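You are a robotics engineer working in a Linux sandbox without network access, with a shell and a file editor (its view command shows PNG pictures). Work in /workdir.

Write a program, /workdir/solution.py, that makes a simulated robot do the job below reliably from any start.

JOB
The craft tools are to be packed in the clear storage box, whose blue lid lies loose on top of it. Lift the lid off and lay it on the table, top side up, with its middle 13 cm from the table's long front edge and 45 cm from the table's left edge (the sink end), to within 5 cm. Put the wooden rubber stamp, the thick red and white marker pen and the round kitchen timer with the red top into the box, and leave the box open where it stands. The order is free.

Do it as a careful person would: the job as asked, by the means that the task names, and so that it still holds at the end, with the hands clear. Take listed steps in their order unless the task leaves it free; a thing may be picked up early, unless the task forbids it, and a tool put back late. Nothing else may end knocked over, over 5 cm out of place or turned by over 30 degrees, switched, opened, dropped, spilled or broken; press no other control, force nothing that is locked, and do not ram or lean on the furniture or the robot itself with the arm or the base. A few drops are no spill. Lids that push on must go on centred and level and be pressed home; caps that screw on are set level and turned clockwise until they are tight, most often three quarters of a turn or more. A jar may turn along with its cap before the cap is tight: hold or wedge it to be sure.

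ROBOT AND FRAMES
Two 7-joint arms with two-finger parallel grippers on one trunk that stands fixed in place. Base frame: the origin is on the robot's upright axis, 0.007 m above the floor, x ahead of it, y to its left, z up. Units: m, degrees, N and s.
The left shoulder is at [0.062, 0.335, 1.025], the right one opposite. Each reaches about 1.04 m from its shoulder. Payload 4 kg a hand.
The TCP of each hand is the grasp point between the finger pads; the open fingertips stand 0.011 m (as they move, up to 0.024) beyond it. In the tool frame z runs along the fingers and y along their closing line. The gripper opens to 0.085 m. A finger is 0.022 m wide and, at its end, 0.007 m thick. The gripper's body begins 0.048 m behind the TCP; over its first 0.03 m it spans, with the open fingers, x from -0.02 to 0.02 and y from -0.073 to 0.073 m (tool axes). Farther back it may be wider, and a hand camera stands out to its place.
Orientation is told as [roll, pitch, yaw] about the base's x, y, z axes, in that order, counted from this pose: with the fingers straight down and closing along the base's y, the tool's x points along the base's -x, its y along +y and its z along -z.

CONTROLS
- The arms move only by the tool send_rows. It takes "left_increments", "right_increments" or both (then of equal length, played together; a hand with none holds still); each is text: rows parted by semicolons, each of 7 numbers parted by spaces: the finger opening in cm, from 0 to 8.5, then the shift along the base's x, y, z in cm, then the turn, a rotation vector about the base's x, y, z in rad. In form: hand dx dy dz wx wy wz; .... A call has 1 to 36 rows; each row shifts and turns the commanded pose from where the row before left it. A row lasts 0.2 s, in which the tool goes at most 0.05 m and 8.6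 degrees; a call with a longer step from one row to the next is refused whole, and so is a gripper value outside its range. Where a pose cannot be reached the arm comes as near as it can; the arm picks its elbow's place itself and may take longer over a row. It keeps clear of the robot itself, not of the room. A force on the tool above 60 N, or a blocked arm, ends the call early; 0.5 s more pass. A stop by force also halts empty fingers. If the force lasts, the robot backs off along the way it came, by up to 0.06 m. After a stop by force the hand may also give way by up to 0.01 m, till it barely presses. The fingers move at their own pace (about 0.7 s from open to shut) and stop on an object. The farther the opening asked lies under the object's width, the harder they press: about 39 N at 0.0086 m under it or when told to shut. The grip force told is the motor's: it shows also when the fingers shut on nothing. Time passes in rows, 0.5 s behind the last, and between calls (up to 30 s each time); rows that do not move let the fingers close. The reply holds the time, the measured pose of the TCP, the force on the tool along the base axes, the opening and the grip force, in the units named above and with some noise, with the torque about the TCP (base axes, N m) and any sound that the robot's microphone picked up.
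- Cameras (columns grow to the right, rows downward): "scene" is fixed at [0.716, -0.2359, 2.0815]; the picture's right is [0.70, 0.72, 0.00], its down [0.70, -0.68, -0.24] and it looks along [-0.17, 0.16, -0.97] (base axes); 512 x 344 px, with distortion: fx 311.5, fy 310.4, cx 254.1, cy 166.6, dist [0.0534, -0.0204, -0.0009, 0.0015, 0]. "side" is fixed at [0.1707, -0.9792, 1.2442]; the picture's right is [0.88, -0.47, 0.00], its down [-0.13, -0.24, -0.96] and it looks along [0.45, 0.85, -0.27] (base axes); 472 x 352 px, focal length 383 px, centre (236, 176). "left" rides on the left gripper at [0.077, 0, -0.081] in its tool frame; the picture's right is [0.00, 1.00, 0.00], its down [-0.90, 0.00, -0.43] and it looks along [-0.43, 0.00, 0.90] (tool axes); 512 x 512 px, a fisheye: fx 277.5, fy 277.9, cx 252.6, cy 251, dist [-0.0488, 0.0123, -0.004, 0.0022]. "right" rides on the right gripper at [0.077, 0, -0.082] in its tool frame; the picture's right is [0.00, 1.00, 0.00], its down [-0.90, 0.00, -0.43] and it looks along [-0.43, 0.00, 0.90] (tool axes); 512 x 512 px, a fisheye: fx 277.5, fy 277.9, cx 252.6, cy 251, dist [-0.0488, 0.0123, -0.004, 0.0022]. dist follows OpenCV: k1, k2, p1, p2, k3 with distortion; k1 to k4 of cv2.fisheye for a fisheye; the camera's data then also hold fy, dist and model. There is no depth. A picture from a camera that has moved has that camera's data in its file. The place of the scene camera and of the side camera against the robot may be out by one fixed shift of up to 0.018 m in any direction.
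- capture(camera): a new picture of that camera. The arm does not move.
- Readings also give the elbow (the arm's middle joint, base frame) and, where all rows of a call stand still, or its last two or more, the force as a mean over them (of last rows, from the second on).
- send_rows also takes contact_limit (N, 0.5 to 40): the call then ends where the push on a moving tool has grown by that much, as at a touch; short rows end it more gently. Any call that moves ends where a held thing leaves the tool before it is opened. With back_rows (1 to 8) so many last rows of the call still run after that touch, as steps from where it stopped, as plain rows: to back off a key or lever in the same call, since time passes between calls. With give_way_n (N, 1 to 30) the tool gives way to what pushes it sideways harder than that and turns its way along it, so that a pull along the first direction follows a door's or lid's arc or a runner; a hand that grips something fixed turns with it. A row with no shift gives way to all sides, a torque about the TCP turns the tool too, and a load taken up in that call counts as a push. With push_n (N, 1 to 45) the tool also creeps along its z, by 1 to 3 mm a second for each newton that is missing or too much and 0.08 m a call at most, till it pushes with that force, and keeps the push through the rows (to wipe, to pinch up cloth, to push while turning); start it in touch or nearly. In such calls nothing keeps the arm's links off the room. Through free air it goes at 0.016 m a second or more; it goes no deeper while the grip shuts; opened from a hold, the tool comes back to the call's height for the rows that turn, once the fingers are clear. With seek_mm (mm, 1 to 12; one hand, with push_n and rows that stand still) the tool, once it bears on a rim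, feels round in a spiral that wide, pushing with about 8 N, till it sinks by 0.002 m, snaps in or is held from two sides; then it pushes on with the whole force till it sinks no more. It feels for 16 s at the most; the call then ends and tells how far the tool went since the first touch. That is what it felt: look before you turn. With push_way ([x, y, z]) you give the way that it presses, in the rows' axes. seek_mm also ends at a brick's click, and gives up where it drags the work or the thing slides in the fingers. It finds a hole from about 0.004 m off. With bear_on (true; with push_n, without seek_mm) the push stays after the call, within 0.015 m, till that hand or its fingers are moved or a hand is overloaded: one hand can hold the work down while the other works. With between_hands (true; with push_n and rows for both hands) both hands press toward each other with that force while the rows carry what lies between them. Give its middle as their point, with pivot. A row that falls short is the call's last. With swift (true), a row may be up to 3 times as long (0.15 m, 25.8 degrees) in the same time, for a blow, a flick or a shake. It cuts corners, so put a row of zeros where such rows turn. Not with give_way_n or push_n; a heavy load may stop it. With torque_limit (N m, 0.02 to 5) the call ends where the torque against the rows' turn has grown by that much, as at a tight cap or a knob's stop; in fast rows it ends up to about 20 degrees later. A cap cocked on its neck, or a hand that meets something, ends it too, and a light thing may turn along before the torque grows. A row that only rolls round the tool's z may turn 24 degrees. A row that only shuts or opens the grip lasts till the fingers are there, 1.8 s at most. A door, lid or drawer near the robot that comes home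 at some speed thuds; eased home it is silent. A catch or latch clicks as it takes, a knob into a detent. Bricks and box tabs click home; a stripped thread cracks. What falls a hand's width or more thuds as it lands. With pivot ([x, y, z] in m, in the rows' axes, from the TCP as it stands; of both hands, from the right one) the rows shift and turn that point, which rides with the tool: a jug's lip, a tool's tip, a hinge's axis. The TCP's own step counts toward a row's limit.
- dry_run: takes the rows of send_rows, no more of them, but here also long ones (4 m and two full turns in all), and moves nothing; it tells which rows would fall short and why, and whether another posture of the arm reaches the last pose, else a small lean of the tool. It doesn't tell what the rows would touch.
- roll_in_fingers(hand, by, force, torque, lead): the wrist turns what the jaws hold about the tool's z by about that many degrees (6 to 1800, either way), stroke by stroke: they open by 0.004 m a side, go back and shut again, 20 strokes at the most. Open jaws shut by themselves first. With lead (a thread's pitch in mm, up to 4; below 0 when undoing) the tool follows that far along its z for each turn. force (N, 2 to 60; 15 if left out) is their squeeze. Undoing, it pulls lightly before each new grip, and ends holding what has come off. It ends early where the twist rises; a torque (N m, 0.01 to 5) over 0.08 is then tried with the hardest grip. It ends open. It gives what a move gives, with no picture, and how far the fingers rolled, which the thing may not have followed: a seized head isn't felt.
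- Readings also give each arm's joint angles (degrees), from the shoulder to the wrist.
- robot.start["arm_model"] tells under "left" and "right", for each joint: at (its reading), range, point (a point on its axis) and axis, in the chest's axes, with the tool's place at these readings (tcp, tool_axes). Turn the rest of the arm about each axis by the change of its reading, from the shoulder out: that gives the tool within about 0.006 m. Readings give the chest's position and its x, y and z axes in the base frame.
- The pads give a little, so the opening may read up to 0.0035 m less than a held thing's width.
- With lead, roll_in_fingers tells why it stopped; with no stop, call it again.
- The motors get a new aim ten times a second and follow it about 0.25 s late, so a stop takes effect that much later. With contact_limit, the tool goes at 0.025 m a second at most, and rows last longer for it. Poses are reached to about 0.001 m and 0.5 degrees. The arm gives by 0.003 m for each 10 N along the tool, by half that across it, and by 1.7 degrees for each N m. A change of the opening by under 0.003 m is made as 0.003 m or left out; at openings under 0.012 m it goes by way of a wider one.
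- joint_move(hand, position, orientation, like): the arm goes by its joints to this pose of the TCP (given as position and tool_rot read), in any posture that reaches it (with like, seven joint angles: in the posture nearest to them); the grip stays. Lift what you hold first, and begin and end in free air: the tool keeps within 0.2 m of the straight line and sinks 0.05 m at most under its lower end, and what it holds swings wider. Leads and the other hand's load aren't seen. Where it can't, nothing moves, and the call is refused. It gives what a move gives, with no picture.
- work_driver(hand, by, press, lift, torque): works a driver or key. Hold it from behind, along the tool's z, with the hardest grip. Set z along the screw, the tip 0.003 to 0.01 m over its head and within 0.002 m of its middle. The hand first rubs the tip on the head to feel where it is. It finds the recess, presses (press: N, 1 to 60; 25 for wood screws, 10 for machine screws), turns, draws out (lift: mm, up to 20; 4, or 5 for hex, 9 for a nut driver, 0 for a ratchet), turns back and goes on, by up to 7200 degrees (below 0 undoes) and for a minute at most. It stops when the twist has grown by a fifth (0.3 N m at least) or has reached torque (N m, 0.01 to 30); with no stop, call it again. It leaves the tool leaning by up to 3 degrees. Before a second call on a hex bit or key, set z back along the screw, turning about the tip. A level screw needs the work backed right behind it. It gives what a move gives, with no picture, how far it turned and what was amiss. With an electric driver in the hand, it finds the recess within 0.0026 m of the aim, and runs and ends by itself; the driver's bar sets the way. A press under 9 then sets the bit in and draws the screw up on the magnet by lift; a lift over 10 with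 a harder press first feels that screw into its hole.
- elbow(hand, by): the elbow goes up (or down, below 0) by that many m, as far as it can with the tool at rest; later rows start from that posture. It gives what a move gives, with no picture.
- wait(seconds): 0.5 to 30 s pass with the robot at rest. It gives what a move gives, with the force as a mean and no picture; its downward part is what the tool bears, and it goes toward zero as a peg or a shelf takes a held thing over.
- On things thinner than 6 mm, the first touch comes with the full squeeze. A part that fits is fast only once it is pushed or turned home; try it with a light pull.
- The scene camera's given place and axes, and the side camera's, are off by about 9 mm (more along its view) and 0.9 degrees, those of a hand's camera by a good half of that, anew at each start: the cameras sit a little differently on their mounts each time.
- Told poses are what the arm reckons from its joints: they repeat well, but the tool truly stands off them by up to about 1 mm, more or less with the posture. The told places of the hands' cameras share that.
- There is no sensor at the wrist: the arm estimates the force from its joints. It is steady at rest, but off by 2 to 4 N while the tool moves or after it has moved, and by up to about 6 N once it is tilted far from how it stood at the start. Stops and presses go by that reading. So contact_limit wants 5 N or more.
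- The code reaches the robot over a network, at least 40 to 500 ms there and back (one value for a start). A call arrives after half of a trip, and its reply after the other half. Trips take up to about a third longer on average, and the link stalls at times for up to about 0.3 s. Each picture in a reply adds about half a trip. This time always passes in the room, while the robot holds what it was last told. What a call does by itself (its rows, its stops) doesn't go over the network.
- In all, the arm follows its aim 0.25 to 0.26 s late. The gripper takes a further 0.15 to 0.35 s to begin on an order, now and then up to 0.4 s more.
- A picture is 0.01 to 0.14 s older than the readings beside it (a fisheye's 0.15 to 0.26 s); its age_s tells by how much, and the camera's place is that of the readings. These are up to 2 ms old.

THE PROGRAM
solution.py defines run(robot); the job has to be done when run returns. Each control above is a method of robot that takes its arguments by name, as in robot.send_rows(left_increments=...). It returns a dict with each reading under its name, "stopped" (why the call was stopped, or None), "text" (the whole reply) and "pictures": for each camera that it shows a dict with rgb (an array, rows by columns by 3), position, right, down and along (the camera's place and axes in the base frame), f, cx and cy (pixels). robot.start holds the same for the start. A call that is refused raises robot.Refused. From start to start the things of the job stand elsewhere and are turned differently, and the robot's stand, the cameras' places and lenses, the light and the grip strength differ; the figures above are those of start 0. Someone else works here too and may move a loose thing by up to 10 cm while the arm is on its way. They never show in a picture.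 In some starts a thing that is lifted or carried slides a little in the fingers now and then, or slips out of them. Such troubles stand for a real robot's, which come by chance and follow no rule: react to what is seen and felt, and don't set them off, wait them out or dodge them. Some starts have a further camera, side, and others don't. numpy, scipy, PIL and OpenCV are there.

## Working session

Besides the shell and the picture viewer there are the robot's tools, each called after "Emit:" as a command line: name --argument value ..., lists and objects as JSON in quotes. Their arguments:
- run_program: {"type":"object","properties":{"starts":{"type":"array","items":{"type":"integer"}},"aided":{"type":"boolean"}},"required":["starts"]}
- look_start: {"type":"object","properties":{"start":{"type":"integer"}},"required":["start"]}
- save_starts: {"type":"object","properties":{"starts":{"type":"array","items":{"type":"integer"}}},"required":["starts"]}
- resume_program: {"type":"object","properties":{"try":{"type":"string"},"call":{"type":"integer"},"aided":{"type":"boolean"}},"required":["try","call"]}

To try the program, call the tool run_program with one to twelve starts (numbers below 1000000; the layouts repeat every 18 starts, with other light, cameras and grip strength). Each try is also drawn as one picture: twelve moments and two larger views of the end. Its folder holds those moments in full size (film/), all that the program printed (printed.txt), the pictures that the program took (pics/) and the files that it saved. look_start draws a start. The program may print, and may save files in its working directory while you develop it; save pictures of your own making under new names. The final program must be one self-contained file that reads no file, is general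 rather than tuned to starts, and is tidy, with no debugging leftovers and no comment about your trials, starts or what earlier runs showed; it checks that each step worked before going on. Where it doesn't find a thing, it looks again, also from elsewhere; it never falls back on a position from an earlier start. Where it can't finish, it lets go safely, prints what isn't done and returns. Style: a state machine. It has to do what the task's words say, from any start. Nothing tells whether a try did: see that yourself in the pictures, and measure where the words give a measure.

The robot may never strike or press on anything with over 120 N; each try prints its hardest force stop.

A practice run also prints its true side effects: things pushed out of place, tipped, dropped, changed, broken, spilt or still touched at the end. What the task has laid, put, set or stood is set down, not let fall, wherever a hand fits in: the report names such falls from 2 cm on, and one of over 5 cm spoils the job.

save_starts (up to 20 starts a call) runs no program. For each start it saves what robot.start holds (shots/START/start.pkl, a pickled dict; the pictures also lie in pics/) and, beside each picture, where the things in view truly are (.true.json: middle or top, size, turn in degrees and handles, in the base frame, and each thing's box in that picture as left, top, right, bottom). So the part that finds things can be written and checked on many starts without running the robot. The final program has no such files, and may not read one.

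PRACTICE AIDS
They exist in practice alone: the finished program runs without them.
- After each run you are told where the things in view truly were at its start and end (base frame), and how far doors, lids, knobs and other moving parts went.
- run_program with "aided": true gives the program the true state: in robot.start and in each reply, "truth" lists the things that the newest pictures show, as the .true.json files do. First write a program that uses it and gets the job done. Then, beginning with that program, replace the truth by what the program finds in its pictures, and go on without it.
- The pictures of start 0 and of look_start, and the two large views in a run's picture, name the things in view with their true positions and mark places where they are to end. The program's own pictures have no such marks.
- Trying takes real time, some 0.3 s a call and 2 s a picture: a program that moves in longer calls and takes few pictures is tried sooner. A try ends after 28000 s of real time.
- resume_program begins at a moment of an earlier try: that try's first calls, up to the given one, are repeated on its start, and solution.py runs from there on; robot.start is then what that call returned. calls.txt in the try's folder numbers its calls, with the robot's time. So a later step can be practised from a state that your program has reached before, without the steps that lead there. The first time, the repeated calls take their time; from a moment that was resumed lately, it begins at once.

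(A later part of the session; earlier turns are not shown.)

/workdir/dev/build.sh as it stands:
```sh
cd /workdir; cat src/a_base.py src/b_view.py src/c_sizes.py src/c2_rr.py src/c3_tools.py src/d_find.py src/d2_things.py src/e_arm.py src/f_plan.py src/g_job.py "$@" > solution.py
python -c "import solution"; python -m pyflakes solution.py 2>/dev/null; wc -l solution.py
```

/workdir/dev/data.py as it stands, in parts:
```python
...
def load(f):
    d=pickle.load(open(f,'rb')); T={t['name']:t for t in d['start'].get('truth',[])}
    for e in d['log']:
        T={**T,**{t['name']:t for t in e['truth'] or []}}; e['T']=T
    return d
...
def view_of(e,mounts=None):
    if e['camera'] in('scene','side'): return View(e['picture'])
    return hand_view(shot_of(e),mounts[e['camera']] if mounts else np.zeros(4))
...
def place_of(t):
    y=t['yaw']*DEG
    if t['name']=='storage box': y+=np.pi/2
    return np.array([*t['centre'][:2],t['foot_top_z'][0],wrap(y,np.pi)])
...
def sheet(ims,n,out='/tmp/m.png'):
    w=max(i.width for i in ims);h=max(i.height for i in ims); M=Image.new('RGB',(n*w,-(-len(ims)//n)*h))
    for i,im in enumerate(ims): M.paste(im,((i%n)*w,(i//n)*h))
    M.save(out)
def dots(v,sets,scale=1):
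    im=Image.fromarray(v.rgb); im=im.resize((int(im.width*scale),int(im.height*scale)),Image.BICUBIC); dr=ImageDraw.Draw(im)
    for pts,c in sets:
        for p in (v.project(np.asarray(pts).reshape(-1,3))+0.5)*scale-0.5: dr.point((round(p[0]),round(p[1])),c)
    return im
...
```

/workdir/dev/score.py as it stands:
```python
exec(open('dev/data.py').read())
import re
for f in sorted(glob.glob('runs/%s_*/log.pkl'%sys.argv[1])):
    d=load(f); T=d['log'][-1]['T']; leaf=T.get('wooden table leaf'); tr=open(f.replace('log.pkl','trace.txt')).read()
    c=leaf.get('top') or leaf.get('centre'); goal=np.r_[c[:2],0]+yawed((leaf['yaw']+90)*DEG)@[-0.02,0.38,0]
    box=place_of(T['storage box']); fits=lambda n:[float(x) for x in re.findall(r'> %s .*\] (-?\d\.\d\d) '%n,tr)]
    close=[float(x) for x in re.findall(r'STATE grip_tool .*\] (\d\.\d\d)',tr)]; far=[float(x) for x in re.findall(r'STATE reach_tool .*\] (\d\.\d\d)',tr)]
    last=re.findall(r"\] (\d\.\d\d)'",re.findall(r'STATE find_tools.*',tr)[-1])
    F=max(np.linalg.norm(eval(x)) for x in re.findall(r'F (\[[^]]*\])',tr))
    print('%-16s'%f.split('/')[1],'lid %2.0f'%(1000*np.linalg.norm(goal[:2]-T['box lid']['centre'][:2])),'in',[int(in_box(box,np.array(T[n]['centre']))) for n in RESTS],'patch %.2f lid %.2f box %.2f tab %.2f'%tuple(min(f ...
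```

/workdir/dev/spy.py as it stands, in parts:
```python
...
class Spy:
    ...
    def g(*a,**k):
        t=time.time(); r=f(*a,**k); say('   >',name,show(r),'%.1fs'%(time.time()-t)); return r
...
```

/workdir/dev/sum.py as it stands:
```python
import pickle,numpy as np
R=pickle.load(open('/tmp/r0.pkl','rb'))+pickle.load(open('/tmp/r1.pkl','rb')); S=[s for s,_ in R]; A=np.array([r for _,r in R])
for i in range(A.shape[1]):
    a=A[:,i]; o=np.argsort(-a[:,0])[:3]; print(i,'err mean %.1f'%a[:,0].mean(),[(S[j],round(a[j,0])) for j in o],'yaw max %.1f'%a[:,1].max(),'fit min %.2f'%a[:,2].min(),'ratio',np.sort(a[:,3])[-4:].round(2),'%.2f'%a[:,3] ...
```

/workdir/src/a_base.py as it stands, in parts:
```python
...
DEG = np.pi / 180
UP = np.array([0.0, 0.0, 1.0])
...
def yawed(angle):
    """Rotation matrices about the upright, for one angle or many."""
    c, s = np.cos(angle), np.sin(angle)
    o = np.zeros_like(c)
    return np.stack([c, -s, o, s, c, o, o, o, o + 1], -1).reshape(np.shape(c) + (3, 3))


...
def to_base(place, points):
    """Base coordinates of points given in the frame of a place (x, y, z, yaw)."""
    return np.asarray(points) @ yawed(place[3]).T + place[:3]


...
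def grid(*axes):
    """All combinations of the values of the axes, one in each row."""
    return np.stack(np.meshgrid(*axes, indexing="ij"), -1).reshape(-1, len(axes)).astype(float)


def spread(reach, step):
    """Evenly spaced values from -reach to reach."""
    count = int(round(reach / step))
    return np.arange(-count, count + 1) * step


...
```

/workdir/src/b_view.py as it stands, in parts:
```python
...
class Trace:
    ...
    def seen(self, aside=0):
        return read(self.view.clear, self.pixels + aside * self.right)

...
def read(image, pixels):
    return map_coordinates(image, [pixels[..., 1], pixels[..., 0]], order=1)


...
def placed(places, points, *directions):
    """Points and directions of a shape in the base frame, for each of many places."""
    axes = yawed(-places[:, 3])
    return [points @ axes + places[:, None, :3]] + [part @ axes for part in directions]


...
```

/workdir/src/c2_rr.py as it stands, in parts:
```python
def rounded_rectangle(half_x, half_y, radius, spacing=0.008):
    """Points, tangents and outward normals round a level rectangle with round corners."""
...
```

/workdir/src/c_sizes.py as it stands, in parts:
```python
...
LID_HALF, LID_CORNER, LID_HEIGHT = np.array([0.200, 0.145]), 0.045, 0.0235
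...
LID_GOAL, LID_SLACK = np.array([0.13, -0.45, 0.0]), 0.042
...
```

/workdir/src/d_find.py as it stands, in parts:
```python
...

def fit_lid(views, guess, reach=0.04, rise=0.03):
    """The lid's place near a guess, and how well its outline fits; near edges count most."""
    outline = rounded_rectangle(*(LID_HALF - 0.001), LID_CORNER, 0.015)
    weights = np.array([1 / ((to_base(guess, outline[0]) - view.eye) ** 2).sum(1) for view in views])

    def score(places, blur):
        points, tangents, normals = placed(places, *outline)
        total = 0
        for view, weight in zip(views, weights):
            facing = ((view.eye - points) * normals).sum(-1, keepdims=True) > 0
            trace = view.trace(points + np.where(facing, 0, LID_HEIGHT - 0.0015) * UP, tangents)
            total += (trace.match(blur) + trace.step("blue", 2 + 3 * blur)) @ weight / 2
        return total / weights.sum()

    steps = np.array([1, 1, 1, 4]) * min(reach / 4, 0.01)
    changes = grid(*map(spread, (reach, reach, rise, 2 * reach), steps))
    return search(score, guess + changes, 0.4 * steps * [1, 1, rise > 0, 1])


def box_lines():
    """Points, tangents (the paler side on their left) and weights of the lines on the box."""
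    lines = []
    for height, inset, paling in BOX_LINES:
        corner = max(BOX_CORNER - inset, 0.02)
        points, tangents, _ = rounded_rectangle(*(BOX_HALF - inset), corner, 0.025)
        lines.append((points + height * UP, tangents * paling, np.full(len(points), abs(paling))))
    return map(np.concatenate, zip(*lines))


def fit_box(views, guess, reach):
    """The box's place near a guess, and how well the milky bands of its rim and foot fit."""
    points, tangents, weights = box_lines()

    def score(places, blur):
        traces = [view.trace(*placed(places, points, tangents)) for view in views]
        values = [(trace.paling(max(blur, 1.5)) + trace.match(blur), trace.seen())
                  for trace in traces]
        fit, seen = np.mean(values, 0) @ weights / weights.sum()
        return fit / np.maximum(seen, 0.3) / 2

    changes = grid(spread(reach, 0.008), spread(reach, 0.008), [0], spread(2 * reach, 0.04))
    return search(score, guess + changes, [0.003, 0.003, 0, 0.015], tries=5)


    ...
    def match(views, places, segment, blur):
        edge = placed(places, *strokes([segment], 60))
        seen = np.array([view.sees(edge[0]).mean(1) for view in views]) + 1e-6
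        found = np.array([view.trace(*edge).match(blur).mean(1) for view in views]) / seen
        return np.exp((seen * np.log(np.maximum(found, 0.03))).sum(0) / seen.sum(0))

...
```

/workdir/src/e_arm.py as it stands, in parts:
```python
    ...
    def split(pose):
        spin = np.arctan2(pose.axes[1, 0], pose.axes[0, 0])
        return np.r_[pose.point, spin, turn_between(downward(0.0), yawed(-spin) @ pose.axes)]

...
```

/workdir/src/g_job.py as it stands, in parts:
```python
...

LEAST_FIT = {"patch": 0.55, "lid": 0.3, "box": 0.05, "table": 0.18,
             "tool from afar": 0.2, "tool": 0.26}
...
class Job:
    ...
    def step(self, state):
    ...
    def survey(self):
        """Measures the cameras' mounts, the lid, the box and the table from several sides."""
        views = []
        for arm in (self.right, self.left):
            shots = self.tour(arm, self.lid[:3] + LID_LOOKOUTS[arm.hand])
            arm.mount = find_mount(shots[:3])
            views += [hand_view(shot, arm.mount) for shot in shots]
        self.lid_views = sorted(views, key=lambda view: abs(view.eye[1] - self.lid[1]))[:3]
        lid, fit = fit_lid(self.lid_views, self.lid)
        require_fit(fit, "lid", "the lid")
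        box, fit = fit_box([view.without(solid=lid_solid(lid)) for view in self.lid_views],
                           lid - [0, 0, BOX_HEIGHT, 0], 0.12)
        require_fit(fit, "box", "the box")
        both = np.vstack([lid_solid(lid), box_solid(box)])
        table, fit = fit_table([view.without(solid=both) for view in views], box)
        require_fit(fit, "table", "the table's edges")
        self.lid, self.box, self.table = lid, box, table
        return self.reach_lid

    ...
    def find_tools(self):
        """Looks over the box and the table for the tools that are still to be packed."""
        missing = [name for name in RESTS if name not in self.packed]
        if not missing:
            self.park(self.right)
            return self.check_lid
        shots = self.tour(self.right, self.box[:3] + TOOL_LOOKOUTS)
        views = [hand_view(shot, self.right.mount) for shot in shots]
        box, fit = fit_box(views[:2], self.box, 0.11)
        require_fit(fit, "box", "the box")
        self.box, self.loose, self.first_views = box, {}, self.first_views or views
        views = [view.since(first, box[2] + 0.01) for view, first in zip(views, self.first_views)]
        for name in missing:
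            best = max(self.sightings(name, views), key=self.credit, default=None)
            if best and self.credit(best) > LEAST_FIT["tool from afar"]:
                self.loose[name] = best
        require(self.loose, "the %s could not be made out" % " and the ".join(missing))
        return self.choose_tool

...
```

```bash
cd /workdir && sed -i 's/"box": 0.05,/"box": 0.16,/; s/fit_box(views\[:2\], self.box, 0.11)/fit_box(views[:2], self.box)/; s/lid - \[0, 0, BOX_HEIGHT, 0\], 0.12)/lid - [0, 0, BOX_HEIGHT, 0])/' src/g_job.py && sed -i 's/^def fit_box(views, guess, reach):/def fit_box(views, guess, reach=0.12):/' src/d_find.py && cat > dev/t_goal.py <<'E'
exec(open('dev/data.py').read())
o=[]
for f in sorted(glob.glob('runs/%s_*/log.pkl'%sys.argv[1])):
    d=load(f); T=d['log'][-1]['T']; leaf=T.get('wooden table leaf')
    c=leaf.get('top') or leaf.get('centre'); R=yawed((leaf['yaw']+90)*DEG); goal=np.r_[c[:2],0]+R@[-0.02,0.38,0]
    e=(to_base(d['table'],LID_GOAL)-goal)@R*1000; l=(T['box lid']['centre']-goal)@R*1000
    o.append('%5s %3.0f %3.0f z%3.0f > %3.0f %3.0f'%(f.split('start')[1].split('/')[0],*e[:2],1000*(d['table'][2]-c[2]),*l[:2]))
for i in range(0,len(o),4): print(' | '.join(o[i:i+4]))
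E
python dev/t_goal.py '02[346]'; bash dev/build.sh dev/spy.py
```

```text
   11  -4  -2 z -0 > -24  22 |    12  -2  -2 z  0 >  -8  -2 |    13   5   6 z -0 >  -7  13 |    17  -3   4 z -1 > -15  12
   30   7   3 z -0 >  -3   4 |    36   3   9 z  1 > -17  15 |    37   2  -5 z -1 > -17   3 |    38  -2   1 z -0 > -20   3
   39   4  -1 z -1 > -15   0 |    40  -5  -1 z -0 > -18  -0 |    41   4  -2 z -1 > -15   6 |    50   2   2 z -1 > -15  24
   15   6   0 z  0 >   0   1 |    24   1   2 z -1 > -13  10 |    30   7   4 z -0 >  -4   5 |    37   2  -5 z -1 > -11   3
   42   4   4 z -0 > -19  13 |    43   4  -1 z -1 > -12   7 |    44   3  -0 z  1 > -12   1 |    45  -1   4 z  1 > -21   3
 1800   2   4 z -0 > -13   2 |  1801  -1  -2 z  1 > -12  -2 |  1802   1  -1 z -0 > -13  -1 |  1803   1   1 z -0 > -12   0
 1804  -6  -1 z -0 > -19  -2 |  1805   5   4 z -1 >  -9  11 |  1806  -1  -5 z  0 > -18  -4 |  1807  -0  -0 z -0 > -13   7
 1808   6   7 z -1 > -15  16 |  1809   4  -4 z  0 >  -3  -3 |  1810   4   1 z  0 > -12  24 |  1811  -0   0 z -1 > -13  26
1576 solution.py
```

Emit:
run_program --starts '[1812,1813,1814,1815,1816,1817,90000,90001,90002,90003,90004,90005]' --aided true

```text
start 1812: the program ran to its end; ended at 336 s after 104 calls; force stops 0; side effects: none; picture: runs/027_start1812/film.png
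truly, at the start (base frame, m): box lid middle [0.606, 0.105, 1.042], turned 175.0 degrees; kitchen timer middle [0.667, -0.453, 0.805], turned 94.0 degrees; storage box middle [0.586, 0.107, 0.909], turned 85.0 degrees; rubber stamp middle [0.72, -0.21, 0.827], turned 11.0 degrees; marker pen middle [0.742, -0.374, 0.797], turned -91.0 degrees
truly, at the end (base frame, m): box lid middle [0.528, 0.529, 0.8], turned 163.0 degrees; wooden table leaf top [0.586, 0.15, 0.788], turned -86.0 degrees; kitchen timer middle [0.608, 0.012, 0.845], turned -85.0 degrees; storage box middle [0.586, 0.107, 0.909], turned 85.0 degrees; rubber stamp middle [0.592, 0.18, 0.867], turned 31.0 degrees; marker pen middle [0.584, 0.077, 0.837], turned 28.0 degrees
truly, parts that move: dial turns from 0 (shut) to 355 (open) degrees: 0 at the start, 0 to 0.3 on the way, 0.3 at the end
The job is done.

start 1813: the program ran to its end; ended at 367 s after 116 calls; force stops 0; side effects: none; picture: runs/027_start1813/film.png
truly, at the start (base frame, m): box lid middle [0.565, -0.078, 1.031], turned -6.0 degrees; kitchen timer middle [0.61, -0.394, 0.795], turned -92.0 degrees; storage box middle [0.585, -0.08, 0.899], turned -96.0 degrees; rubber stamp middle [0.634, -0.501, 0.817], turned 96.0 degrees; marker pen middle [0.53, -0.376, 0.787], turned -114.0 degrees; plywood blank middle [0.576, -0.088, 0.812], turned -93.0 degrees; plywood blank middle [0.581, -0.08, 0.8], turned -96.0 degrees
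truly, at the end (base frame, m): box lid middle [0.586, 0.374, 0.79], turned -23.0 degrees; wooden table leaf top [0.573, -0.009, 0.778], turned -96.0 degrees; kitchen timer middle [0.547, -0.132, 0.835], turned -29.0 degrees; storage box middle [0.585, -0.08, 0.899], turned -96.0 degrees; rubber stamp middle [0.641, -0.001, 0.857], turned 128.0 degrees; marker pen middle [0.588, -0.038, 0.827], turned -54.0 degrees
truly, parts that move: dial turns from 0 (shut) to 355 (open) degrees: 0 at the start, 0 to 0.1 on the way, 0.1 at the end
Setback in carry_tool: the right hand lost what it held
The job is done.

start 1814: the program ran to its end; ended at 378 s after 119 calls; force stops 0; side effects: none; picture: runs/027_start1814/film.png
truly, at the start (base frame, m): box lid middle [0.682, 0.157, 1.03], turned 179.0 degrees; kitchen timer middle [0.679, -0.239, 0.794], turned -14.0 degrees; storage box middle [0.662, 0.158, 0.898], turned 89.0 degrees; rubber stamp middle [0.546, -0.25, 0.816], turned -113.0 degrees; marker pen middle [0.571, -0.43, 0.786], turned -8.0 degrees
truly, at the end (base frame, m): box lid middle [0.605, 0.539, 0.789], turned 169.0 degrees; wooden table leaf top [0.648, 0.136, 0.777], turned -88.0 degrees; kitchen timer middle [0.645, 0.096, 0.834], turned 23.0 degrees; storage box middle [0.662, 0.158, 0.898], turned 89.0 degrees; rubber stamp middle [0.66, 0.231, 0.856], turned -53.0 degrees; marker pen middle [0.621, 0.204, 0.824], turned 92.0 degrees
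truly, parts that move: dial turns from 0 (shut) to 355 (open) degrees: 0 at the start, 0 to 0 on the way, 0 at the end
Setback in carry_tool: the right hand lost what it held
The job is done.

start 1815: the program ran to its end; ended at 464 s after 166 calls; force stops 0; side effects: none; picture: runs/027_start1815/film.png
truly, at the start (base frame, m): box lid middle [0.441, 0.1, 1.041], turned 4.0 degrees; kitchen timer middle [0.61, -0.399, 0.804], turned -110.0 degrees; storage box middle [0.461, 0.101, 0.908], turned -86.0 degrees; rubber stamp middle [0.605, -0.165, 0.826], turned 78.0 degrees; marker pen middle [0.413, -0.371, 0.796], turned -91.0 degrees; plywood blank middle [0.454, 0.093, 0.821], turned -83.0 degrees; plywood blank middle [0.457, 0.101, 0.809], turned -86.0 degrees; plywood blank middle [0.461, 0.109, 0.797], turned -89.0 degrees
truly, at the end (base frame, m): box lid middle [0.409, 0.533, 0.799], turned -22.0 degrees; wooden table leaf top [0.464, 0.154, 0.787], turned -85.0 degrees; kitchen timer middle [0.513, 0.018, 0.844], turned 49.0 degrees; storage box middle [0.461, 0.101, 0.908], turned -86.0 degrees; rubber stamp middle [0.429, 0.178, 0.866], turned 81.0 degrees; marker pen middle [0.465, 0.074, 0.835], turned 46.0 degrees
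truly, parts that move: dial turns from 0 (shut) to 355 (open) degrees: 0 at the start, 0 to 0.1 on the way, 0.1 at the end
Setback in reach_lid: the lid is not where it was
Setback in reach_lid: the lid is not where it was
Setback in carry_tool: the right hand lost what it held
The job is done.

start 1816: the program ran to its end; ended at 392 s after 118 calls; force stops 0; side effects: none; picture: runs/027_start1816/film.png
truly, at the start (base frame, m): box lid middle [0.61, 0.105, 1.033], turned 7.0 degrees; kitchen timer middle [0.731, -0.139, 0.797], turned -9.0 degrees; storage box middle [0.63, 0.108, 0.901], turned -83.0 degrees; rubber stamp middle [0.517, -0.171, 0.819], turned 78.0 degrees; marker pen middle [0.748, -0.298, 0.789], turned 69.0 degrees
truly, at the end (base frame, m): box lid middle [0.518, 0.554, 0.792], turned -3.0 degrees; wooden table leaf top [0.602, 0.175, 0.78], turned -83.0 degrees; kitchen timer middle [0.641, 0.019, 0.837], turned -169.0 degrees; storage box middle [0.63, 0.108, 0.901], turned -83.0 degrees; rubber stamp middle [0.625, 0.185, 0.859], turned 38.0 degrees; marker pen middle [0.632, 0.107, 0.829], turned 48.0 degrees
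truly, parts that move: dial turns from 0 (shut) to 355 (open) degrees: 0 at the start, 0 to 0 on the way, 0 at the end
Setback in carry_tool: the right hand lost what it held
The job is done.

start 1817: the program ran to its end; ended at 283 s after 103 calls; force stops 0; side effects: none; picture: runs/027_start1817/film.png
truly, at the start (base frame, m): box lid middle [0.481, 0.074, 1.038], turned -176.0 degrees; kitchen timer middle [0.477, -0.395, 0.802], turned 106.0 degrees; storage box middle [0.461, 0.072, 0.906], turned 94.0 degrees; rubber stamp middle [0.47, -0.308, 0.824], turned 45.0 degrees; marker pen middle [0.588, -0.463, 0.794], turned 40.0 degrees; plywood blank middle [0.469, 0.081, 0.819], turned 97.0 degrees; plywood blank middle [0.465, 0.073, 0.807], turned 94.0 degrees
truly, at the end (base frame, m): box lid middle [0.454, 0.548, 0.797], turned 163.0 degrees; wooden table leaf top [0.487, 0.162, 0.785], turned -89.0 degrees; kitchen timer middle [0.436, 0.016, 0.842], turned 147.0 degrees; storage box middle [0.461, 0.072, 0.906], turned 94.0 degrees; rubber stamp middle [0.442, 0.149, 0.864], turned -15.0 degrees; marker pen middle [0.51, 0.078, 0.834], turned 79.0 degrees
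truly, parts that move: dial turns from 0 (shut) to 355 (open) degrees: 0 at the start, 0 to 0 on the way, 0 at the end
The job is done.

start 90000: the program ran to its end; ended at 279 s after 99 calls; force stops 0; side effects: none; picture: runs/027_start90000/film.png
truly, at the start (base frame, m): box lid middle [0.617, 0.035, 1.041], turned 3.0 degrees; kitchen timer middle [0.672, -0.531, 0.805], turned -29.0 degrees; storage box middle [0.637, 0.036, 0.908], turned -87.0 degrees; rubber stamp middle [0.657, -0.308, 0.826], turned 103.0 degrees; marker pen middle [0.544, -0.3, 0.796], turned -71.0 degrees
truly, at the end (base frame, m): box lid middle [0.56, 0.485, 0.799], turned -11.0 degrees; wooden table leaf top [0.613, 0.105, 0.787], turned -87.0 degrees; kitchen timer middle [0.672, -0.056, 0.844], turned 111.0 degrees; storage box middle [0.637, 0.036, 0.908], turned -87.0 degrees; rubber stamp middle [0.59, 0.09, 0.866], turned 63.0 degrees; marker pen middle [0.639, 0.033, 0.836], turned 68.0 degrees
truly, parts that move: dial turns from 0 (shut) to 355 (open) degrees: 0 at the start, 0 to 0.1 on the way, 0.1 at the end
The job is done.

start 90001: the program ran to its end; ended at 284 s after 99 calls; force stops 0; side effects: none; picture: runs/027_start90001/film.png
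truly, at the start (base frame, m): box lid middle [0.53, -0.122, 1.028], turned -8.0 degrees; wooden table leaf top [0.584, 0.011, 0.774], turned -95.0 degrees; kitchen timer middle [0.572, -0.507, 0.791], turned 31.0 degrees; storage box middle [0.55, -0.124, 0.895], turned -98.0 degrees; rubber stamp middle [0.452, -0.503, 0.813], turned 82.0 degrees; marker pen middle [0.598, -0.666, 0.783], turned -63.0 degrees; plywood blank middle [0.541, -0.131, 0.808], turned -95.0 degrees
truly, at the end (base frame, m): box lid middle [0.582, 0.396, 0.786], turned -21.0 degrees; wooden table leaf top [0.584, 0.011, 0.774], turned -95.0 degrees; kitchen timer middle [0.512, -0.181, 0.831], turned 68.0 degrees; storage box middle [0.55, -0.124, 0.895], turned -98.0 degrees; rubber stamp middle [0.527, -0.063, 0.853], turned 122.0 degrees; marker pen middle [0.594, -0.134, 0.823], turned 76.0 degrees; dial middle [0.512, -0.181, 0.862], turned to 0.0 degrees (shut 0.0, open 355.0)
truly, parts that move: dial turns from 0 (shut) to 355 (open) degrees: 0 at the start, 0 to 0 on the way, 0 at the end
The job is done.

start 90002: the program ran to its end; ended at 287 s after 103 calls; force stops 0; side effects: none; picture: runs/027_start90002/film.png
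truly, at the start (base frame, m): box lid middle [0.595, 0.05, 1.023], turned 179.0 degrees; kitchen timer middle [0.721, -0.276, 0.786], turned -73.0 degrees; storage box middle [0.575, 0.05, 0.89], turned 89.0 degrees; rubber stamp middle [0.707, -0.402, 0.808], turned -51.0 degrees; marker pen middle [0.583, -0.306, 0.778], turned -133.0 degrees
truly, at the end (base frame, m): box lid middle [0.566, 0.488, 0.781], turned 170.0 degrees; wooden table leaf top [0.609, 0.103, 0.769], turned -88.0 degrees; kitchen timer middle [0.543, -0.013, 0.826], turned -72.0 degrees; storage box middle [0.575, 0.05, 0.89], turned 89.0 degrees; rubber stamp middle [0.545, 0.143, 0.848], turned -151.0 degrees; marker pen middle [0.575, 0.095, 0.818], turned -154.0 degrees
truly, parts that move: dial turns from 0 (shut) to 355 (open) degrees: 0 at the start, 0 to 0 on the way, 0 at the end
The job is done.

start 90003: the program ran to its end; ended at 286 s after 99 calls; force stops 0; side effects: none; picture: runs/027_start90003/film.png
truly, at the start (base frame, m): box lid middle [0.607, 0.02, 1.038], turned 3.0 degrees; kitchen timer middle [0.547, -0.516, 0.801], turned -110.0 degrees; storage box middle [0.627, 0.021, 0.905], turned -87.0 degrees; rubber stamp middle [0.676, -0.244, 0.823], turned -51.0 degrees; marker pen middle [0.527, -0.388, 0.793], turned 164.0 degrees
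truly, at the end (base frame, m): box lid middle [0.547, 0.467, 0.796], turned -13.0 degrees; wooden table leaf top [0.603, 0.09, 0.784], turned -87.0 degrees; kitchen timer middle [0.661, -0.07, 0.841], turned 31.0 degrees; storage box middle [0.627, 0.021, 0.905], turned -87.0 degrees; rubber stamp middle [0.594, 0.093, 0.863], turned -31.0 degrees; marker pen middle [0.627, -0.011, 0.833], turned -136.0 degrees
truly, parts that move: dial turns from 0 (shut) to 355 (open) degrees: 0 at the start, 0 to 0 on the way, 0 at the end
The job is done.

start 90004: the program ran to its end; ended at 337 s after 121 calls; force stops 0; side effects: none; picture: runs/027_start90004/film.png
truly, at the start (base frame, m): box lid middle [0.631, 0.019, 1.039], turned 172.0 degrees; kitchen timer middle [0.722, -0.481, 0.803], turned 143.0 degrees; storage box middle [0.611, 0.022, 0.906], turned 82.0 degrees; rubber stamp middle [0.685, -0.25, 0.824], turned -97.0 degrees; marker pen middle [0.581, -0.622, 0.794], turned 27.0 degrees
truly, at the end (base frame, m): box lid middle [0.596, 0.495, 0.797], turned 169.0 degrees; wooden table leaf top [0.639, 0.117, 0.785], turned -89.0 degrees; kitchen timer middle [0.569, -0.05, 0.842], turned -177.0 degrees; storage box middle [0.611, 0.022, 0.906], turned 82.0 degrees; rubber stamp middle [0.59, 0.101, 0.864], turned -97.0 degrees; marker pen middle [0.641, 0.016, 0.834], turned 87.0 degrees
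truly, parts that move: dial turns from 0 (shut) to 355 (open) degrees: 0 at the start, 0 to 0 on the way, 0 at the end
Setback in carry_tool: the right hand lost what it held
The job is done.

start 90005: the program ran to its end; ended at 281 s after 99 calls; force stops 0; side effects: none; picture: runs/027_start90005/film.png
truly, at the start (base frame, m): box lid middle [0.568, 0.038, 1.032], turned -2.0 degrees; kitchen timer middle [0.736, -0.403, 0.796], turned -99.0 degrees; storage box middle [0.588, 0.037, 0.9], turned -92.0 degrees; rubber stamp middle [0.499, -0.278, 0.818], turned 163.0 degrees; marker pen middle [0.554, -0.51, 0.788], turned -58.0 degrees
truly, at the end (base frame, m): box lid middle [0.57, 0.446, 0.791], turned -16.0 degrees; wooden table leaf top [0.613, 0.06, 0.779], turned -89.0 degrees; kitchen timer middle [0.557, -0.023, 0.836], turned -59.0 degrees; storage box middle [0.588, 0.037, 0.9], turned -92.0 degrees; rubber stamp middle [0.561, 0.118, 0.858], turned -97.0 degrees; marker pen middle [0.635, 0.039, 0.828], turned 82.0 degrees
truly, parts that move: dial turns from 0 (shut) to 355 (open) degrees: 0 at the start, 0 to 0 on the way, 0 at the end
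The job is done.
```

```bash
cd /workdir && python dev/score.py 027; grep "STATE\| > \|SETBACK" runs/027_start1815/trace.txt | head -48 | cut -c1-160
```

```text
027_start1812    lid 12 in [1, 1, 1] patch 1.00 lid 0.52 box 0.44 tab 0.61 far 0.39 close 0.50 packed 0.45 F 11 sb 0
027_start1813    lid  7 in [1, 1, 1] patch 0.94 lid 0.48 box 0.47 tab 0.58 far 0.47 close 0.62 packed 0.52 F 6 sb 1
027_start1814    lid 26 in [1, 1, 1] patch 0.72 lid 0.34 box 0.30 tab 0.38 far 0.24 close 0.44 packed 0.50 F 5 sb 1
027_start1815    lid  3 in [1, 1, 1] patch 0.60 lid 0.35 box 0.46 tab 0.68 far 0.37 close 0.47 packed 0.48 F 7 sb 3
027_start1816    lid 18 in [1, 1, 1] patch 0.98 lid 0.49 box 0.42 tab 0.49 far 0.37 close 0.41 packed 0.42 F 5 sb 1
027_start1817    lid  9 in [1, 1, 1] patch 0.97 lid 0.54 box 0.40 tab 0.62 far 0.44 close 0.47 packed 0.39 F 7 sb 0
027_start90000   lid 13 in [1, 1, 1] patch 0.88 lid 0.36 box 0.34 tab 0.53 far 0.49 close 0.48 packed 0.39 F 6 sb 0
027_start90001   lid 16 in [1, 1, 1] patch 0.96 lid 0.55 box 0.50 tab 0.38 far 0.48 close 0.54 packed 0.39 F 4 sb 0
027_start90002   lid 11 in [1, 1, 1] patch 0.85 lid 0.46 box 0.34 tab 0.30 far 0.30 close 0.42 packed 0.40 F 5 sb 0
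027_start90003   lid 16 in [1, 1, 1] patch 1.00 lid 0.56 box 0.54 tab 0.64 far 0.38 close 0.48 packed 0.48 F 4 sb 0
027_start90004   lid 16 in [1, 1, 1] patch 0.87 lid 0.57 box 0.35 tab 0.56 far 0.36 close 0.36 packed 0.39 F 9 sb 1
027_start90005   lid 18 in [1, 1, 1] patch 0.98 lid 0.54 box 0.46 tab 0.54 far 0.48 close 0.56 packed 0.46 F 8 sb 0
STATE find_lid  
   > spot_lid [0.44  0.1   1.022 0.   ] 0.92 0.2s
STATE survey  
   > find_mount [ 0.0023 -0.004   0.0013  0.005 ] 1.9s
   > find_mount [-0.0011  0.0036 -0.0107  0.0037] 1.3s
   > fit_lid [0.4425 0.099  1.0305 0.062 ] 0.53 2.0s
   > fit_box [0.4646 0.1013 0.7885 0.062 ] 0.51 6.8s
   > fit_table [0.2518 0.9696 0.7885 0.0814] 0.68 1.9s
STATE reach_lid  
   > choose_lid_hold [-0.07   0.384] 0.1s
   > fit_lid [0.4375 0.131  1.0305 0.062 ] 0.35 1.1s
SETBACK
STATE recover  
STATE find_lid  
   > spot_lid [0.44   0.1    1.0305 0.    ] 1.00 0.5s
   > spot_lid [0.44   0.1    1.0305 0.    ] 0.75 0.3s
   > spot_lid [0.3    0.3    0.7885 0.    ] 0.60 0.4s
STATE survey  
   > find_mount [ 0.0029 -0.0045  0.0011  0.005 ] 0.5s
   > find_mount [-0.0011  0.0035 -0.0107  0.0037] 0.8s
   > fit_lid [0.443  0.0995 1.031  0.06  ] 0.57 0.7s
   > fit_box [0.4653 0.1018 0.789  0.0644] 0.51 4.8s
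   > fit_table [0.2509 0.9671 0.789  0.0822] 0.73 1.5s
STATE reach_lid  
   > choose_lid_hold [-0.07   0.384] 0.0s
   > fit_lid [0.4365 0.132  1.031  0.066 ] 0.36 1.3s
SETBACK
STATE recover  
STATE find_lid  
   > spot_lid [0.44  0.1   1.031 0.   ] 1.00 2.8s
   > spot_lid [0.44  0.1   1.031 0.   ] 0.75 2.6s
   > spot_lid [0.32  0.3   0.789 0.   ] 0.60 2.6s
STATE survey  
   > find_mount [ 0.0029 -0.0046  0.0009  0.005 ] 2.0s
   > find_mount [-0.0011  0.0036 -0.0107  0.0037] 4.6s
   > fit_lid [0.4425 0.099  1.0305 0.06  ] 0.58 3.5s
   > fit_box [0.464  0.1009 0.7885 0.0656] 0.52 15.5s
   > fit_table [0.2503 0.9679 0.7885 0.0822] 0.72 2.2s
STATE reach_lid  
   > choose_lid_hold [-0.07   0.384] 0.2s
   > fit_lid [0.439  0.1025 1.0305 0.068 ] 0.36 0.5s
   > fit_lid [0.438  0.102  1.0305 0.052 ] 0.43 0.4s
   > fit_lid [0.4418 0.1005 1.0289 0.0576] 0.48 0.9s
STATE draw_lid  
STATE grip_lid  
STATE carry_lid  
   > choose_lid_rest [ 0.4049  0.5291  0.7869 -0.4065] 0.1s
STATE leave_lid  
```

```bash
cd /workdir && cat > dev/t_lid5.py <<'E'
exec(open('dev/data.py').read())
d=load('runs/027_start1815/log.pkl'); es=[e for e in d['log'] if e['tag']=='reach_lid']; lid=place_of(es[0]['T']['box lid']); print(lid.tolist())
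ims=[]
for e in es[2:]:
    v=view_of(e,d['mounts']); o=rounded_rectangle(*LID_HALF,LID_CORNER,0.002)[0]+LID_HEIGHT*UP
    ims.append(dots(v,[(to_base(lid,o),'lime'),(to_base(lid,o*[1,1,0]),'lime'),(to_base(np.array([0.4375,0.131,1.0305,0.062]),o),'red')],1.3))
sheet(ims,2)
E
python dev/t_lid5.py; cat dev/t_lid3.py
```

```text
[0.441, 0.1, 1.029, 0.06981317007977328]
exec(open('dev/data.py').read())
rng=np.random.default_rng(0)
for f in sorted(glob.glob(sys.argv[2]+'/log.pkl'))[int(sys.argv[1])::2]:
    d=load(f); m=d['mounts']; es=[e for e in d['log'] if e['tag']=='reach_lid'][:2]
    if not es: continue
    i=[e['n'] for e in d['log']].index(es[0]['n']); sv=[view_of(e,m) for e in d['log'][i-6:i]]
    tr=place_of(es[0]['T']['box lid']); vs=[view_of(e,m) for e in es]; close=[sv[0],sv[2],sv[5]]
    a=fit_lid(close,tr+[.01,-.01,.005,.03]); R=[a,fit_lid(vs[:1],a[0],0.1,0),fit_lid(vs[:1],a[0]+[.045,.01,0,0],0.1,0),fit_lid(vs[:1],a[0]+[-.01,.065,0,.1],0.1,0),fit_lid(vs+close,a[0],0.012,0.009)]
    print(f[9:-8],*[x for r in R for x in(err(r[0],tr).round().astype(int),'%.2f'%r[1])])
```

View /tmp/m.png

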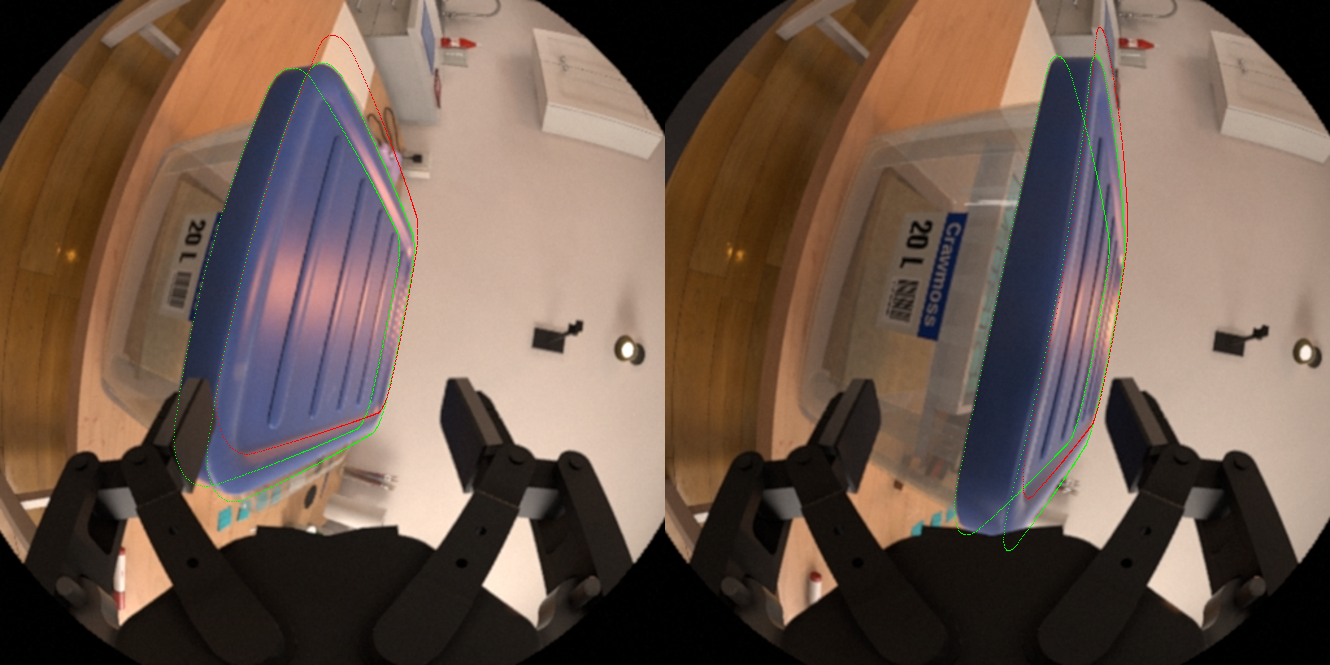

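```bash
cd /workdir && cat > dev/mk_liddata.py <<'E'
exec(open('dev/data.py').read())
out=[]; seen=set()
for f in sorted(glob.glob('runs/0[23][0-9]_*/log.pkl'))[::-1]:
    s=f.split('start')[1].split('/')[0]
    if s in seen or f.startswith('runs/025_start4') or f<'runs/022': continue
    seen.add(s); d=load(f); by=lambda t:[e for e in d['log'] if e['tag']==t]
    sv=by('survey')[:6]; lid=place_of(sv[0]['T']['box lid'])
    sv=sorted(sv,key=lambda e:abs(e['picture']['position'][1]-lid[1]))[:3]
    pack=lambda es:[(e['picture'],e['read'],e['camera']) for e in es]
    out.append(dict(s=s,lid=lid,laid=place_of(by('check_lid')[0]['T']['box lid']),mounts=d['mounts'],survey=pack(sv),close=pack(by('reach_lid')[:2]),check=pack(by('check_lid')[:1])))
pickle.dump(out,open('/tmp/liddata.pkl','wb')); print(len(out))
E
python dev/mk_liddata.py
cat > dev/t_lid6.py <<'E'
exec(open('dev/data.py').read())
D=pickle.load(open('/tmp/liddata.pkl','rb')); rng=np.random.default_rng(0)
V=lambda d,k:[view_of(dict(picture=p,read=r,camera=c),d['mounts']) for p,r,c in d[k]]
R=[]
for d in D[int(sys.argv[1])::2]:
    sv,cl,ch=V(d,'survey'),V(d,'close'),V(d,'check'); tr=d['lid']
    a=fit_lid(sv,tr+[.01,-.01,.005,.03]); f=fit_lid(cl+sv,a[0],0.012,0.009)
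    r=[(x,tr) for x in(a,fit_lid(cl[:1],a[0],0.1,0),fit_lid(cl,a[0],0.1,0),fit_lid(cl[:1],a[0]+np.r_[rng.uniform(-.06,.06,2),0,0],0.1,0),f)]+[(fit_lid(ch,d['laid']+[0.013,-0.024,f[0][2]-tr[2],0.03],0.1,0),d['laid'])]
    R.append((d['s'],[[1000*np.hypot(*(b-t)[:2]),abs(b-t)[3]/DEG,fit,1000*abs(b-t)[2],1000*abs(b-t)[0]] for (b,fit),t in r]))
pickle.dump(R,open('/tmp/r%s.pkl'%sys.argv[1],'wb'))
E
(python dev/t_lid6.py 0 & python dev/t_lid6.py 1; wait); python dev/sum.py
python - <<'E'
p='/workdir/src/d_find.py'; s=open(p).read()
old=s[s.index('    weights = np.array([1 / ((to_base(guess'):s.index('    steps = np.array([1, 1, 1, 4])')]
s=s.replace(old,'''
    def score(places, blur):
        points, tangents, normals = placed(places, *outline)
        values, weights = [], []
        for view in views:
            facing = ((view.eye - points) * normals).sum(-1, keepdims=True) > 0
            trace = view.trace(points + np.where(facing, 0, LID_HEIGHT - 0.0015) * UP, tangents)
            values.append((trace.match(blur) + trace.step("blue", 2 + 3 * blur)) / 2)
            weights.append(1 / ((view.eye - points) ** 2).sum(-1))
        return np.average(values, (0, 2), weights)

''')
open(p,'w').write(s)
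E
(python dev/t_lid6.py 0 & python dev/t_lid6.py 1; wait); python dev/sum.py
```

```text
51
0 err mean 1.3 [('42', 3), ('1809', 3), ('0', 3)] yaw max 0.9 fit min 0.46 ratio [3.  3.  3.  5.5] 1.25 [1.1372549]
1 err mean 2.6 [('1815', 32), ('1814', 5), ('38', 5)] yaw max 1.0 fit min 0.35 ratio [3.  3.  3.  5.5] 1.25 [1.46078431]
2 err mean 3.5 [('1815', 32), ('1814', 9), ('1808', 9)] yaw max 2.2 fit min 0.33 ratio [3.  3.  3.  5.5] 1.25 [2.2745098]
3 err mean 2.7 [('1815', 32), ('12', 6), ('1814', 6)] yaw max 1.3 fit min 0.36 ratio [3.  3.  3.  5.5] 1.25 [1.37221742]
4 err mean 1.0 [('38', 3), ('2', 3), ('1809', 2)] yaw max 1.1 fit min 0.44 ratio [1.6  1.85 1.95 2.15] 0.59 [0.79313725]
5 err mean 3.3 [('1806', 9), ('2', 7), ('0', 7)] yaw max 0.9 fit min 0.52 ratio [1.6  1.85 1.95 2.15] 0.59 [1.62745098]
0 err mean 1.3 [('42', 3), ('1809', 3), ('0', 3)] yaw max 0.8 fit min 0.46 ratio [3.  3.  3.  5.5] 1.25 [1.1372549]
1 err mean 2.6 [('1815', 32), ('1814', 5), ('38', 5)] yaw max 1.0 fit min 0.36 ratio [3.  3.  3.  5.5] 1.25 [1.45098039]
2 err mean 3.6 [('1815', 32), ('1814', 9), ('1808', 9)] yaw max 1.8 fit min 0.33 ratio [3.  3.  3.  5.5] 1.25 [2.33333333]
3 err mean 2.6 [('1815', 32), ('1814', 5), ('2', 5)] yaw max 1.1 fit min 0.36 ratio [3.  3.  3.  5.5] 1.25 [1.43104094]
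4 err mean 1.0 [('38', 3), ('2', 3), ('1809', 2)] yaw max 1.3 fit min 0.44 ratio [1.6  1.85 1.95 2.1 ] 0.58 [0.80490196]
5 err mean 3.1 [('2', 7), ('0', 7), ('6', 6)] yaw max 0.9 fit min 0.52 ratio [1.6  1.85 1.95 2.1 ] 0.58 [1.48039216]
```

```bash
cd /workdir && cat > dev/t_lid7.py <<'E'
exec(open('dev/data.py').read())
np.set_printoptions(precision=3)
D=pickle.load(open('/tmp/liddata.pkl','rb')); d=[d for d in D if d['s']=='1815'][0]
V=lambda d,k:[view_of(dict(picture=p,read=r,camera=c),d['mounts']) for p,r,c in d[k]]
sv,cl=V(d,'survey'),V(d,'close'); a=fit_lid(sv,d['lid'])[0]
print(fit_lid(cl[:1],a,0.012,0),fit_lid(cl[:1],a,0.012,0.006))
_s=search
def search(score,g,steps,tries=3):
    for blur in(2.5,1.5,0):
        print(blur,np.array([score(a+grid(spread(0.01,0.001),[y],[0],spread(0.02,0.005)),blur).max() for y in spread(0.05,0.01)]))
    v=score(g,2.5); o=np.argsort(-v)[:8]; print(np.c_[g[o]-a,v[o]]); return _s(score,g,steps,tries)
print(fit_lid(cl[:1],a,0.1,0))
E
python dev/t_lid7.py
```

```text
(array([0.439, 0.102, 1.03 , 0.063]), 0.34640811290068313) (array([0.441, 0.101, 1.029, 0.063]), 0.414621748313277)
2.5 [0.262 0.297 0.312 0.374 0.389 0.451 0.377 0.29  0.406 0.401 0.318]
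1.5 [0.245 0.3   0.34  0.318 0.352 0.468 0.386 0.267 0.419 0.383 0.312]
0 [0.162 0.195 0.27  0.2   0.27  0.298 0.25  0.214 0.293 0.246 0.28 ]
[[ 0.     0.     0.     0.     0.401]
 [ 0.     0.     0.    -0.04   0.399]
 [ 0.     0.01   0.     0.04   0.382]
 [ 0.     0.     0.     0.04   0.379]
 [-0.01   0.04   0.     0.04   0.378]
 [ 0.     0.     0.    -0.08   0.376]
 [-0.01   0.     0.     0.     0.371]
 [ 0.     0.01   0.     0.08   0.368]]
(array([0.437, 0.132, 1.03 , 0.066]), 0.35866897779432844)
```

```bash
cd /workdir && cat > dev/t_lid8.py <<'E'
exec(open('dev/data.py').read())
D=pickle.load(open('/tmp/liddata.pkl','rb')); rng=np.random.default_rng(0)
V=lambda d,k:[view_of(dict(picture=p,read=r,camera=c),d['mounts']) for p,r,c in d[k]]
src=open('src/d_find.py').read(); src=src[src.index('def fit_lid'):src.index('def box_lines')]
exec(src.replace('def fit_lid','def fit_lid1').replace('1 / ((view.eye - points) ** 2).sum(-1)','1 / np.linalg.norm(view.eye - points, axis=-1)'))
_climb=climb; got=[]
def climb(sc,st,steps,h=4):
    r=_climb(sc,st,steps,h)
    if h: got.append(r)
    return r
def ev(f,t,*a):
    got.clear(); b,fit=f(*a); false=max([v for p,v in got if np.hypot(*(p-b)[:2])>0.015],default=0)
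    return b,[1000*np.linalg.norm((b-t)[:3]),abs(b-t)[3]/DEG,fit,false/fit,1000*abs(b-t)[0],1000*abs(b-t)[2]]
R=[]
for d in D[int(sys.argv[1])::2]:
    sv,cl,ch=V(d,'survey'),V(d,'close'),V(d,'check'); tr=d['lid']; r=[]; off=np.r_[rng.uniform(-.06,.06,2),0,0]
    for f in(fit_lid,fit_lid1):
        a,x=ev(f,tr,sv,tr+[.01,-.01,.005,.03])
        r+=[x,ev(f,tr,cl[:1],a+off,0.1,0.003)[1],ev(f,tr,cl,a+off,0.1,0.003)[1],ev(f,tr,cl+sv,a,0.012,0.009)[1]]
    R.append((d['s'],r))
pickle.dump(R,open('/tmp/r%s.pkl'%sys.argv[1],'wb'))
E
(python dev/t_lid8.py 0 & python dev/t_lid8.py 1; wait); python dev/sum.py
```

```text
0 err mean 2.0 [('1814', 6), ('2', 4), ('90000', 4)] yaw max 0.8 fit min 0.46 ratio [0. 0. 0. 0.] 0.00 [1.1372549  1.25490196]
1 err mean 3.3 [('1815', 29), ('6', 8), ('90000', 6)] yaw max 1.1 fit min 0.41 ratio [0.93 0.94 0.99 0.99] 0.18 [1.26770148 1.69607843]
2 err mean 3.0 [('1815', 29), ('12', 19), ('42', 7)] yaw max 1.5 fit min 0.41 ratio [0.85 0.87 0.93 0.99] 0.16 [1.36956285 0.80392157]
3 err mean 1.3 [('2', 3), ('38', 3), ('90000', 3)] yaw max 1.3 fit min 0.44 ratio [0. 0. 0. 0.] 0.00 [0.80490196 0.58137255]
4 err mean 2.1 [('7', 7), ('1814', 6), ('90000', 4)] yaw max 0.8 fit min 0.41 ratio [0. 0. 0. 0.] 0.00 [1.12745098 1.41176471]
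5 err mean 2.9 [('1808', 9), ('6', 8), ('90000', 6)] yaw max 1.1 fit min 0.40 ratio [0.94 0.95 0.96 0.96] 0.29 [0.95316357 1.64705882]
6 err mean 2.5 [('90001', 18), ('13', 9), ('6', 8)] yaw max 2.1 fit min 0.40 ratio [0.86 0.89 0.91 0.97] 0.12 [1.14961241 0.80392157]
7 err mean 1.3 [('90000', 4), ('2', 4), ('1809', 2)] yaw max 1.1 fit min 0.42 ratio [0. 0. 0. 0.] 0.00 [0.84117647 0.63235294]
```

```bash
cd /workdir && python - <<'E'
p='dev/t_lid8.py'; s=open(p).read()
s=s.replace("exec(src.replace('def fit_lid','def fit_lid1')","src=src.replace('trace.match(blur)','trace.match(max(blur,1.5))').replace('2 + 3 * blur','2 + 3 * max(blur,1)'); exec(src)\nexec(src.replace('def fit_lid','def fit_lid1')")
open('dev/t_lid9.py','w').write(s)
E
(python dev/t_lid9.py 0 & python dev/t_lid9.py 1; wait); python dev/sum.py
```

```text
0 err mean 2.1 [('13', 5), ('1814', 4), ('90002', 4)] yaw max 0.8 fit min 0.56 ratio [0. 0. 0. 0.] 0.00 [1.05882353 1.29411765]
1 err mean 4.2 [('6', 18), ('1', 14), ('90004', 14)] yaw max 1.5 fit min 0.49 ratio [0.93 0.93 0.93 0.97] 0.20 [1.50388303 2.65686275]
2 err mean 2.0 [('90000', 7), ('30', 5), ('1800', 4)] yaw max 2.4 fit min 0.49 ratio [0.77 0.79 0.79 0.92] 0.09 [0.99958729 0.64705882]
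3 err mean 1.2 [('2', 3), ('38', 2), ('42', 2)] yaw max 1.2 fit min 0.54 ratio [0. 0. 0. 0.] 0.00 [0.69509804 0.53823529]
4 err mean 2.2 [('13', 5), ('90001', 4), ('1814', 4)] yaw max 0.8 fit min 0.51 ratio [0. 0. 0. 0.] 0.00 [1.09803922 1.43137255]
5 err mean 5.3 [('90001', 36), ('6', 19), ('1816', 17)] yaw max 1.4 fit min 0.47 ratio [0.95 0.95 0.99 0.99] 0.42 [2.27040433 2.93137255]
6 err mean 2.3 [('6', 8), ('90000', 7), ('40', 4)] yaw max 2.4 fit min 0.47 ratio [0.85 0.89 0.95 0.98] 0.09 [1.00688048 0.84313725]
7 err mean 1.4 [('90000', 3), ('2', 3), ('1813', 2)] yaw max 1.4 fit min 0.52 ratio [0. 0. 0. 0.] 0.00 [0.77058824 0.65392157]
```

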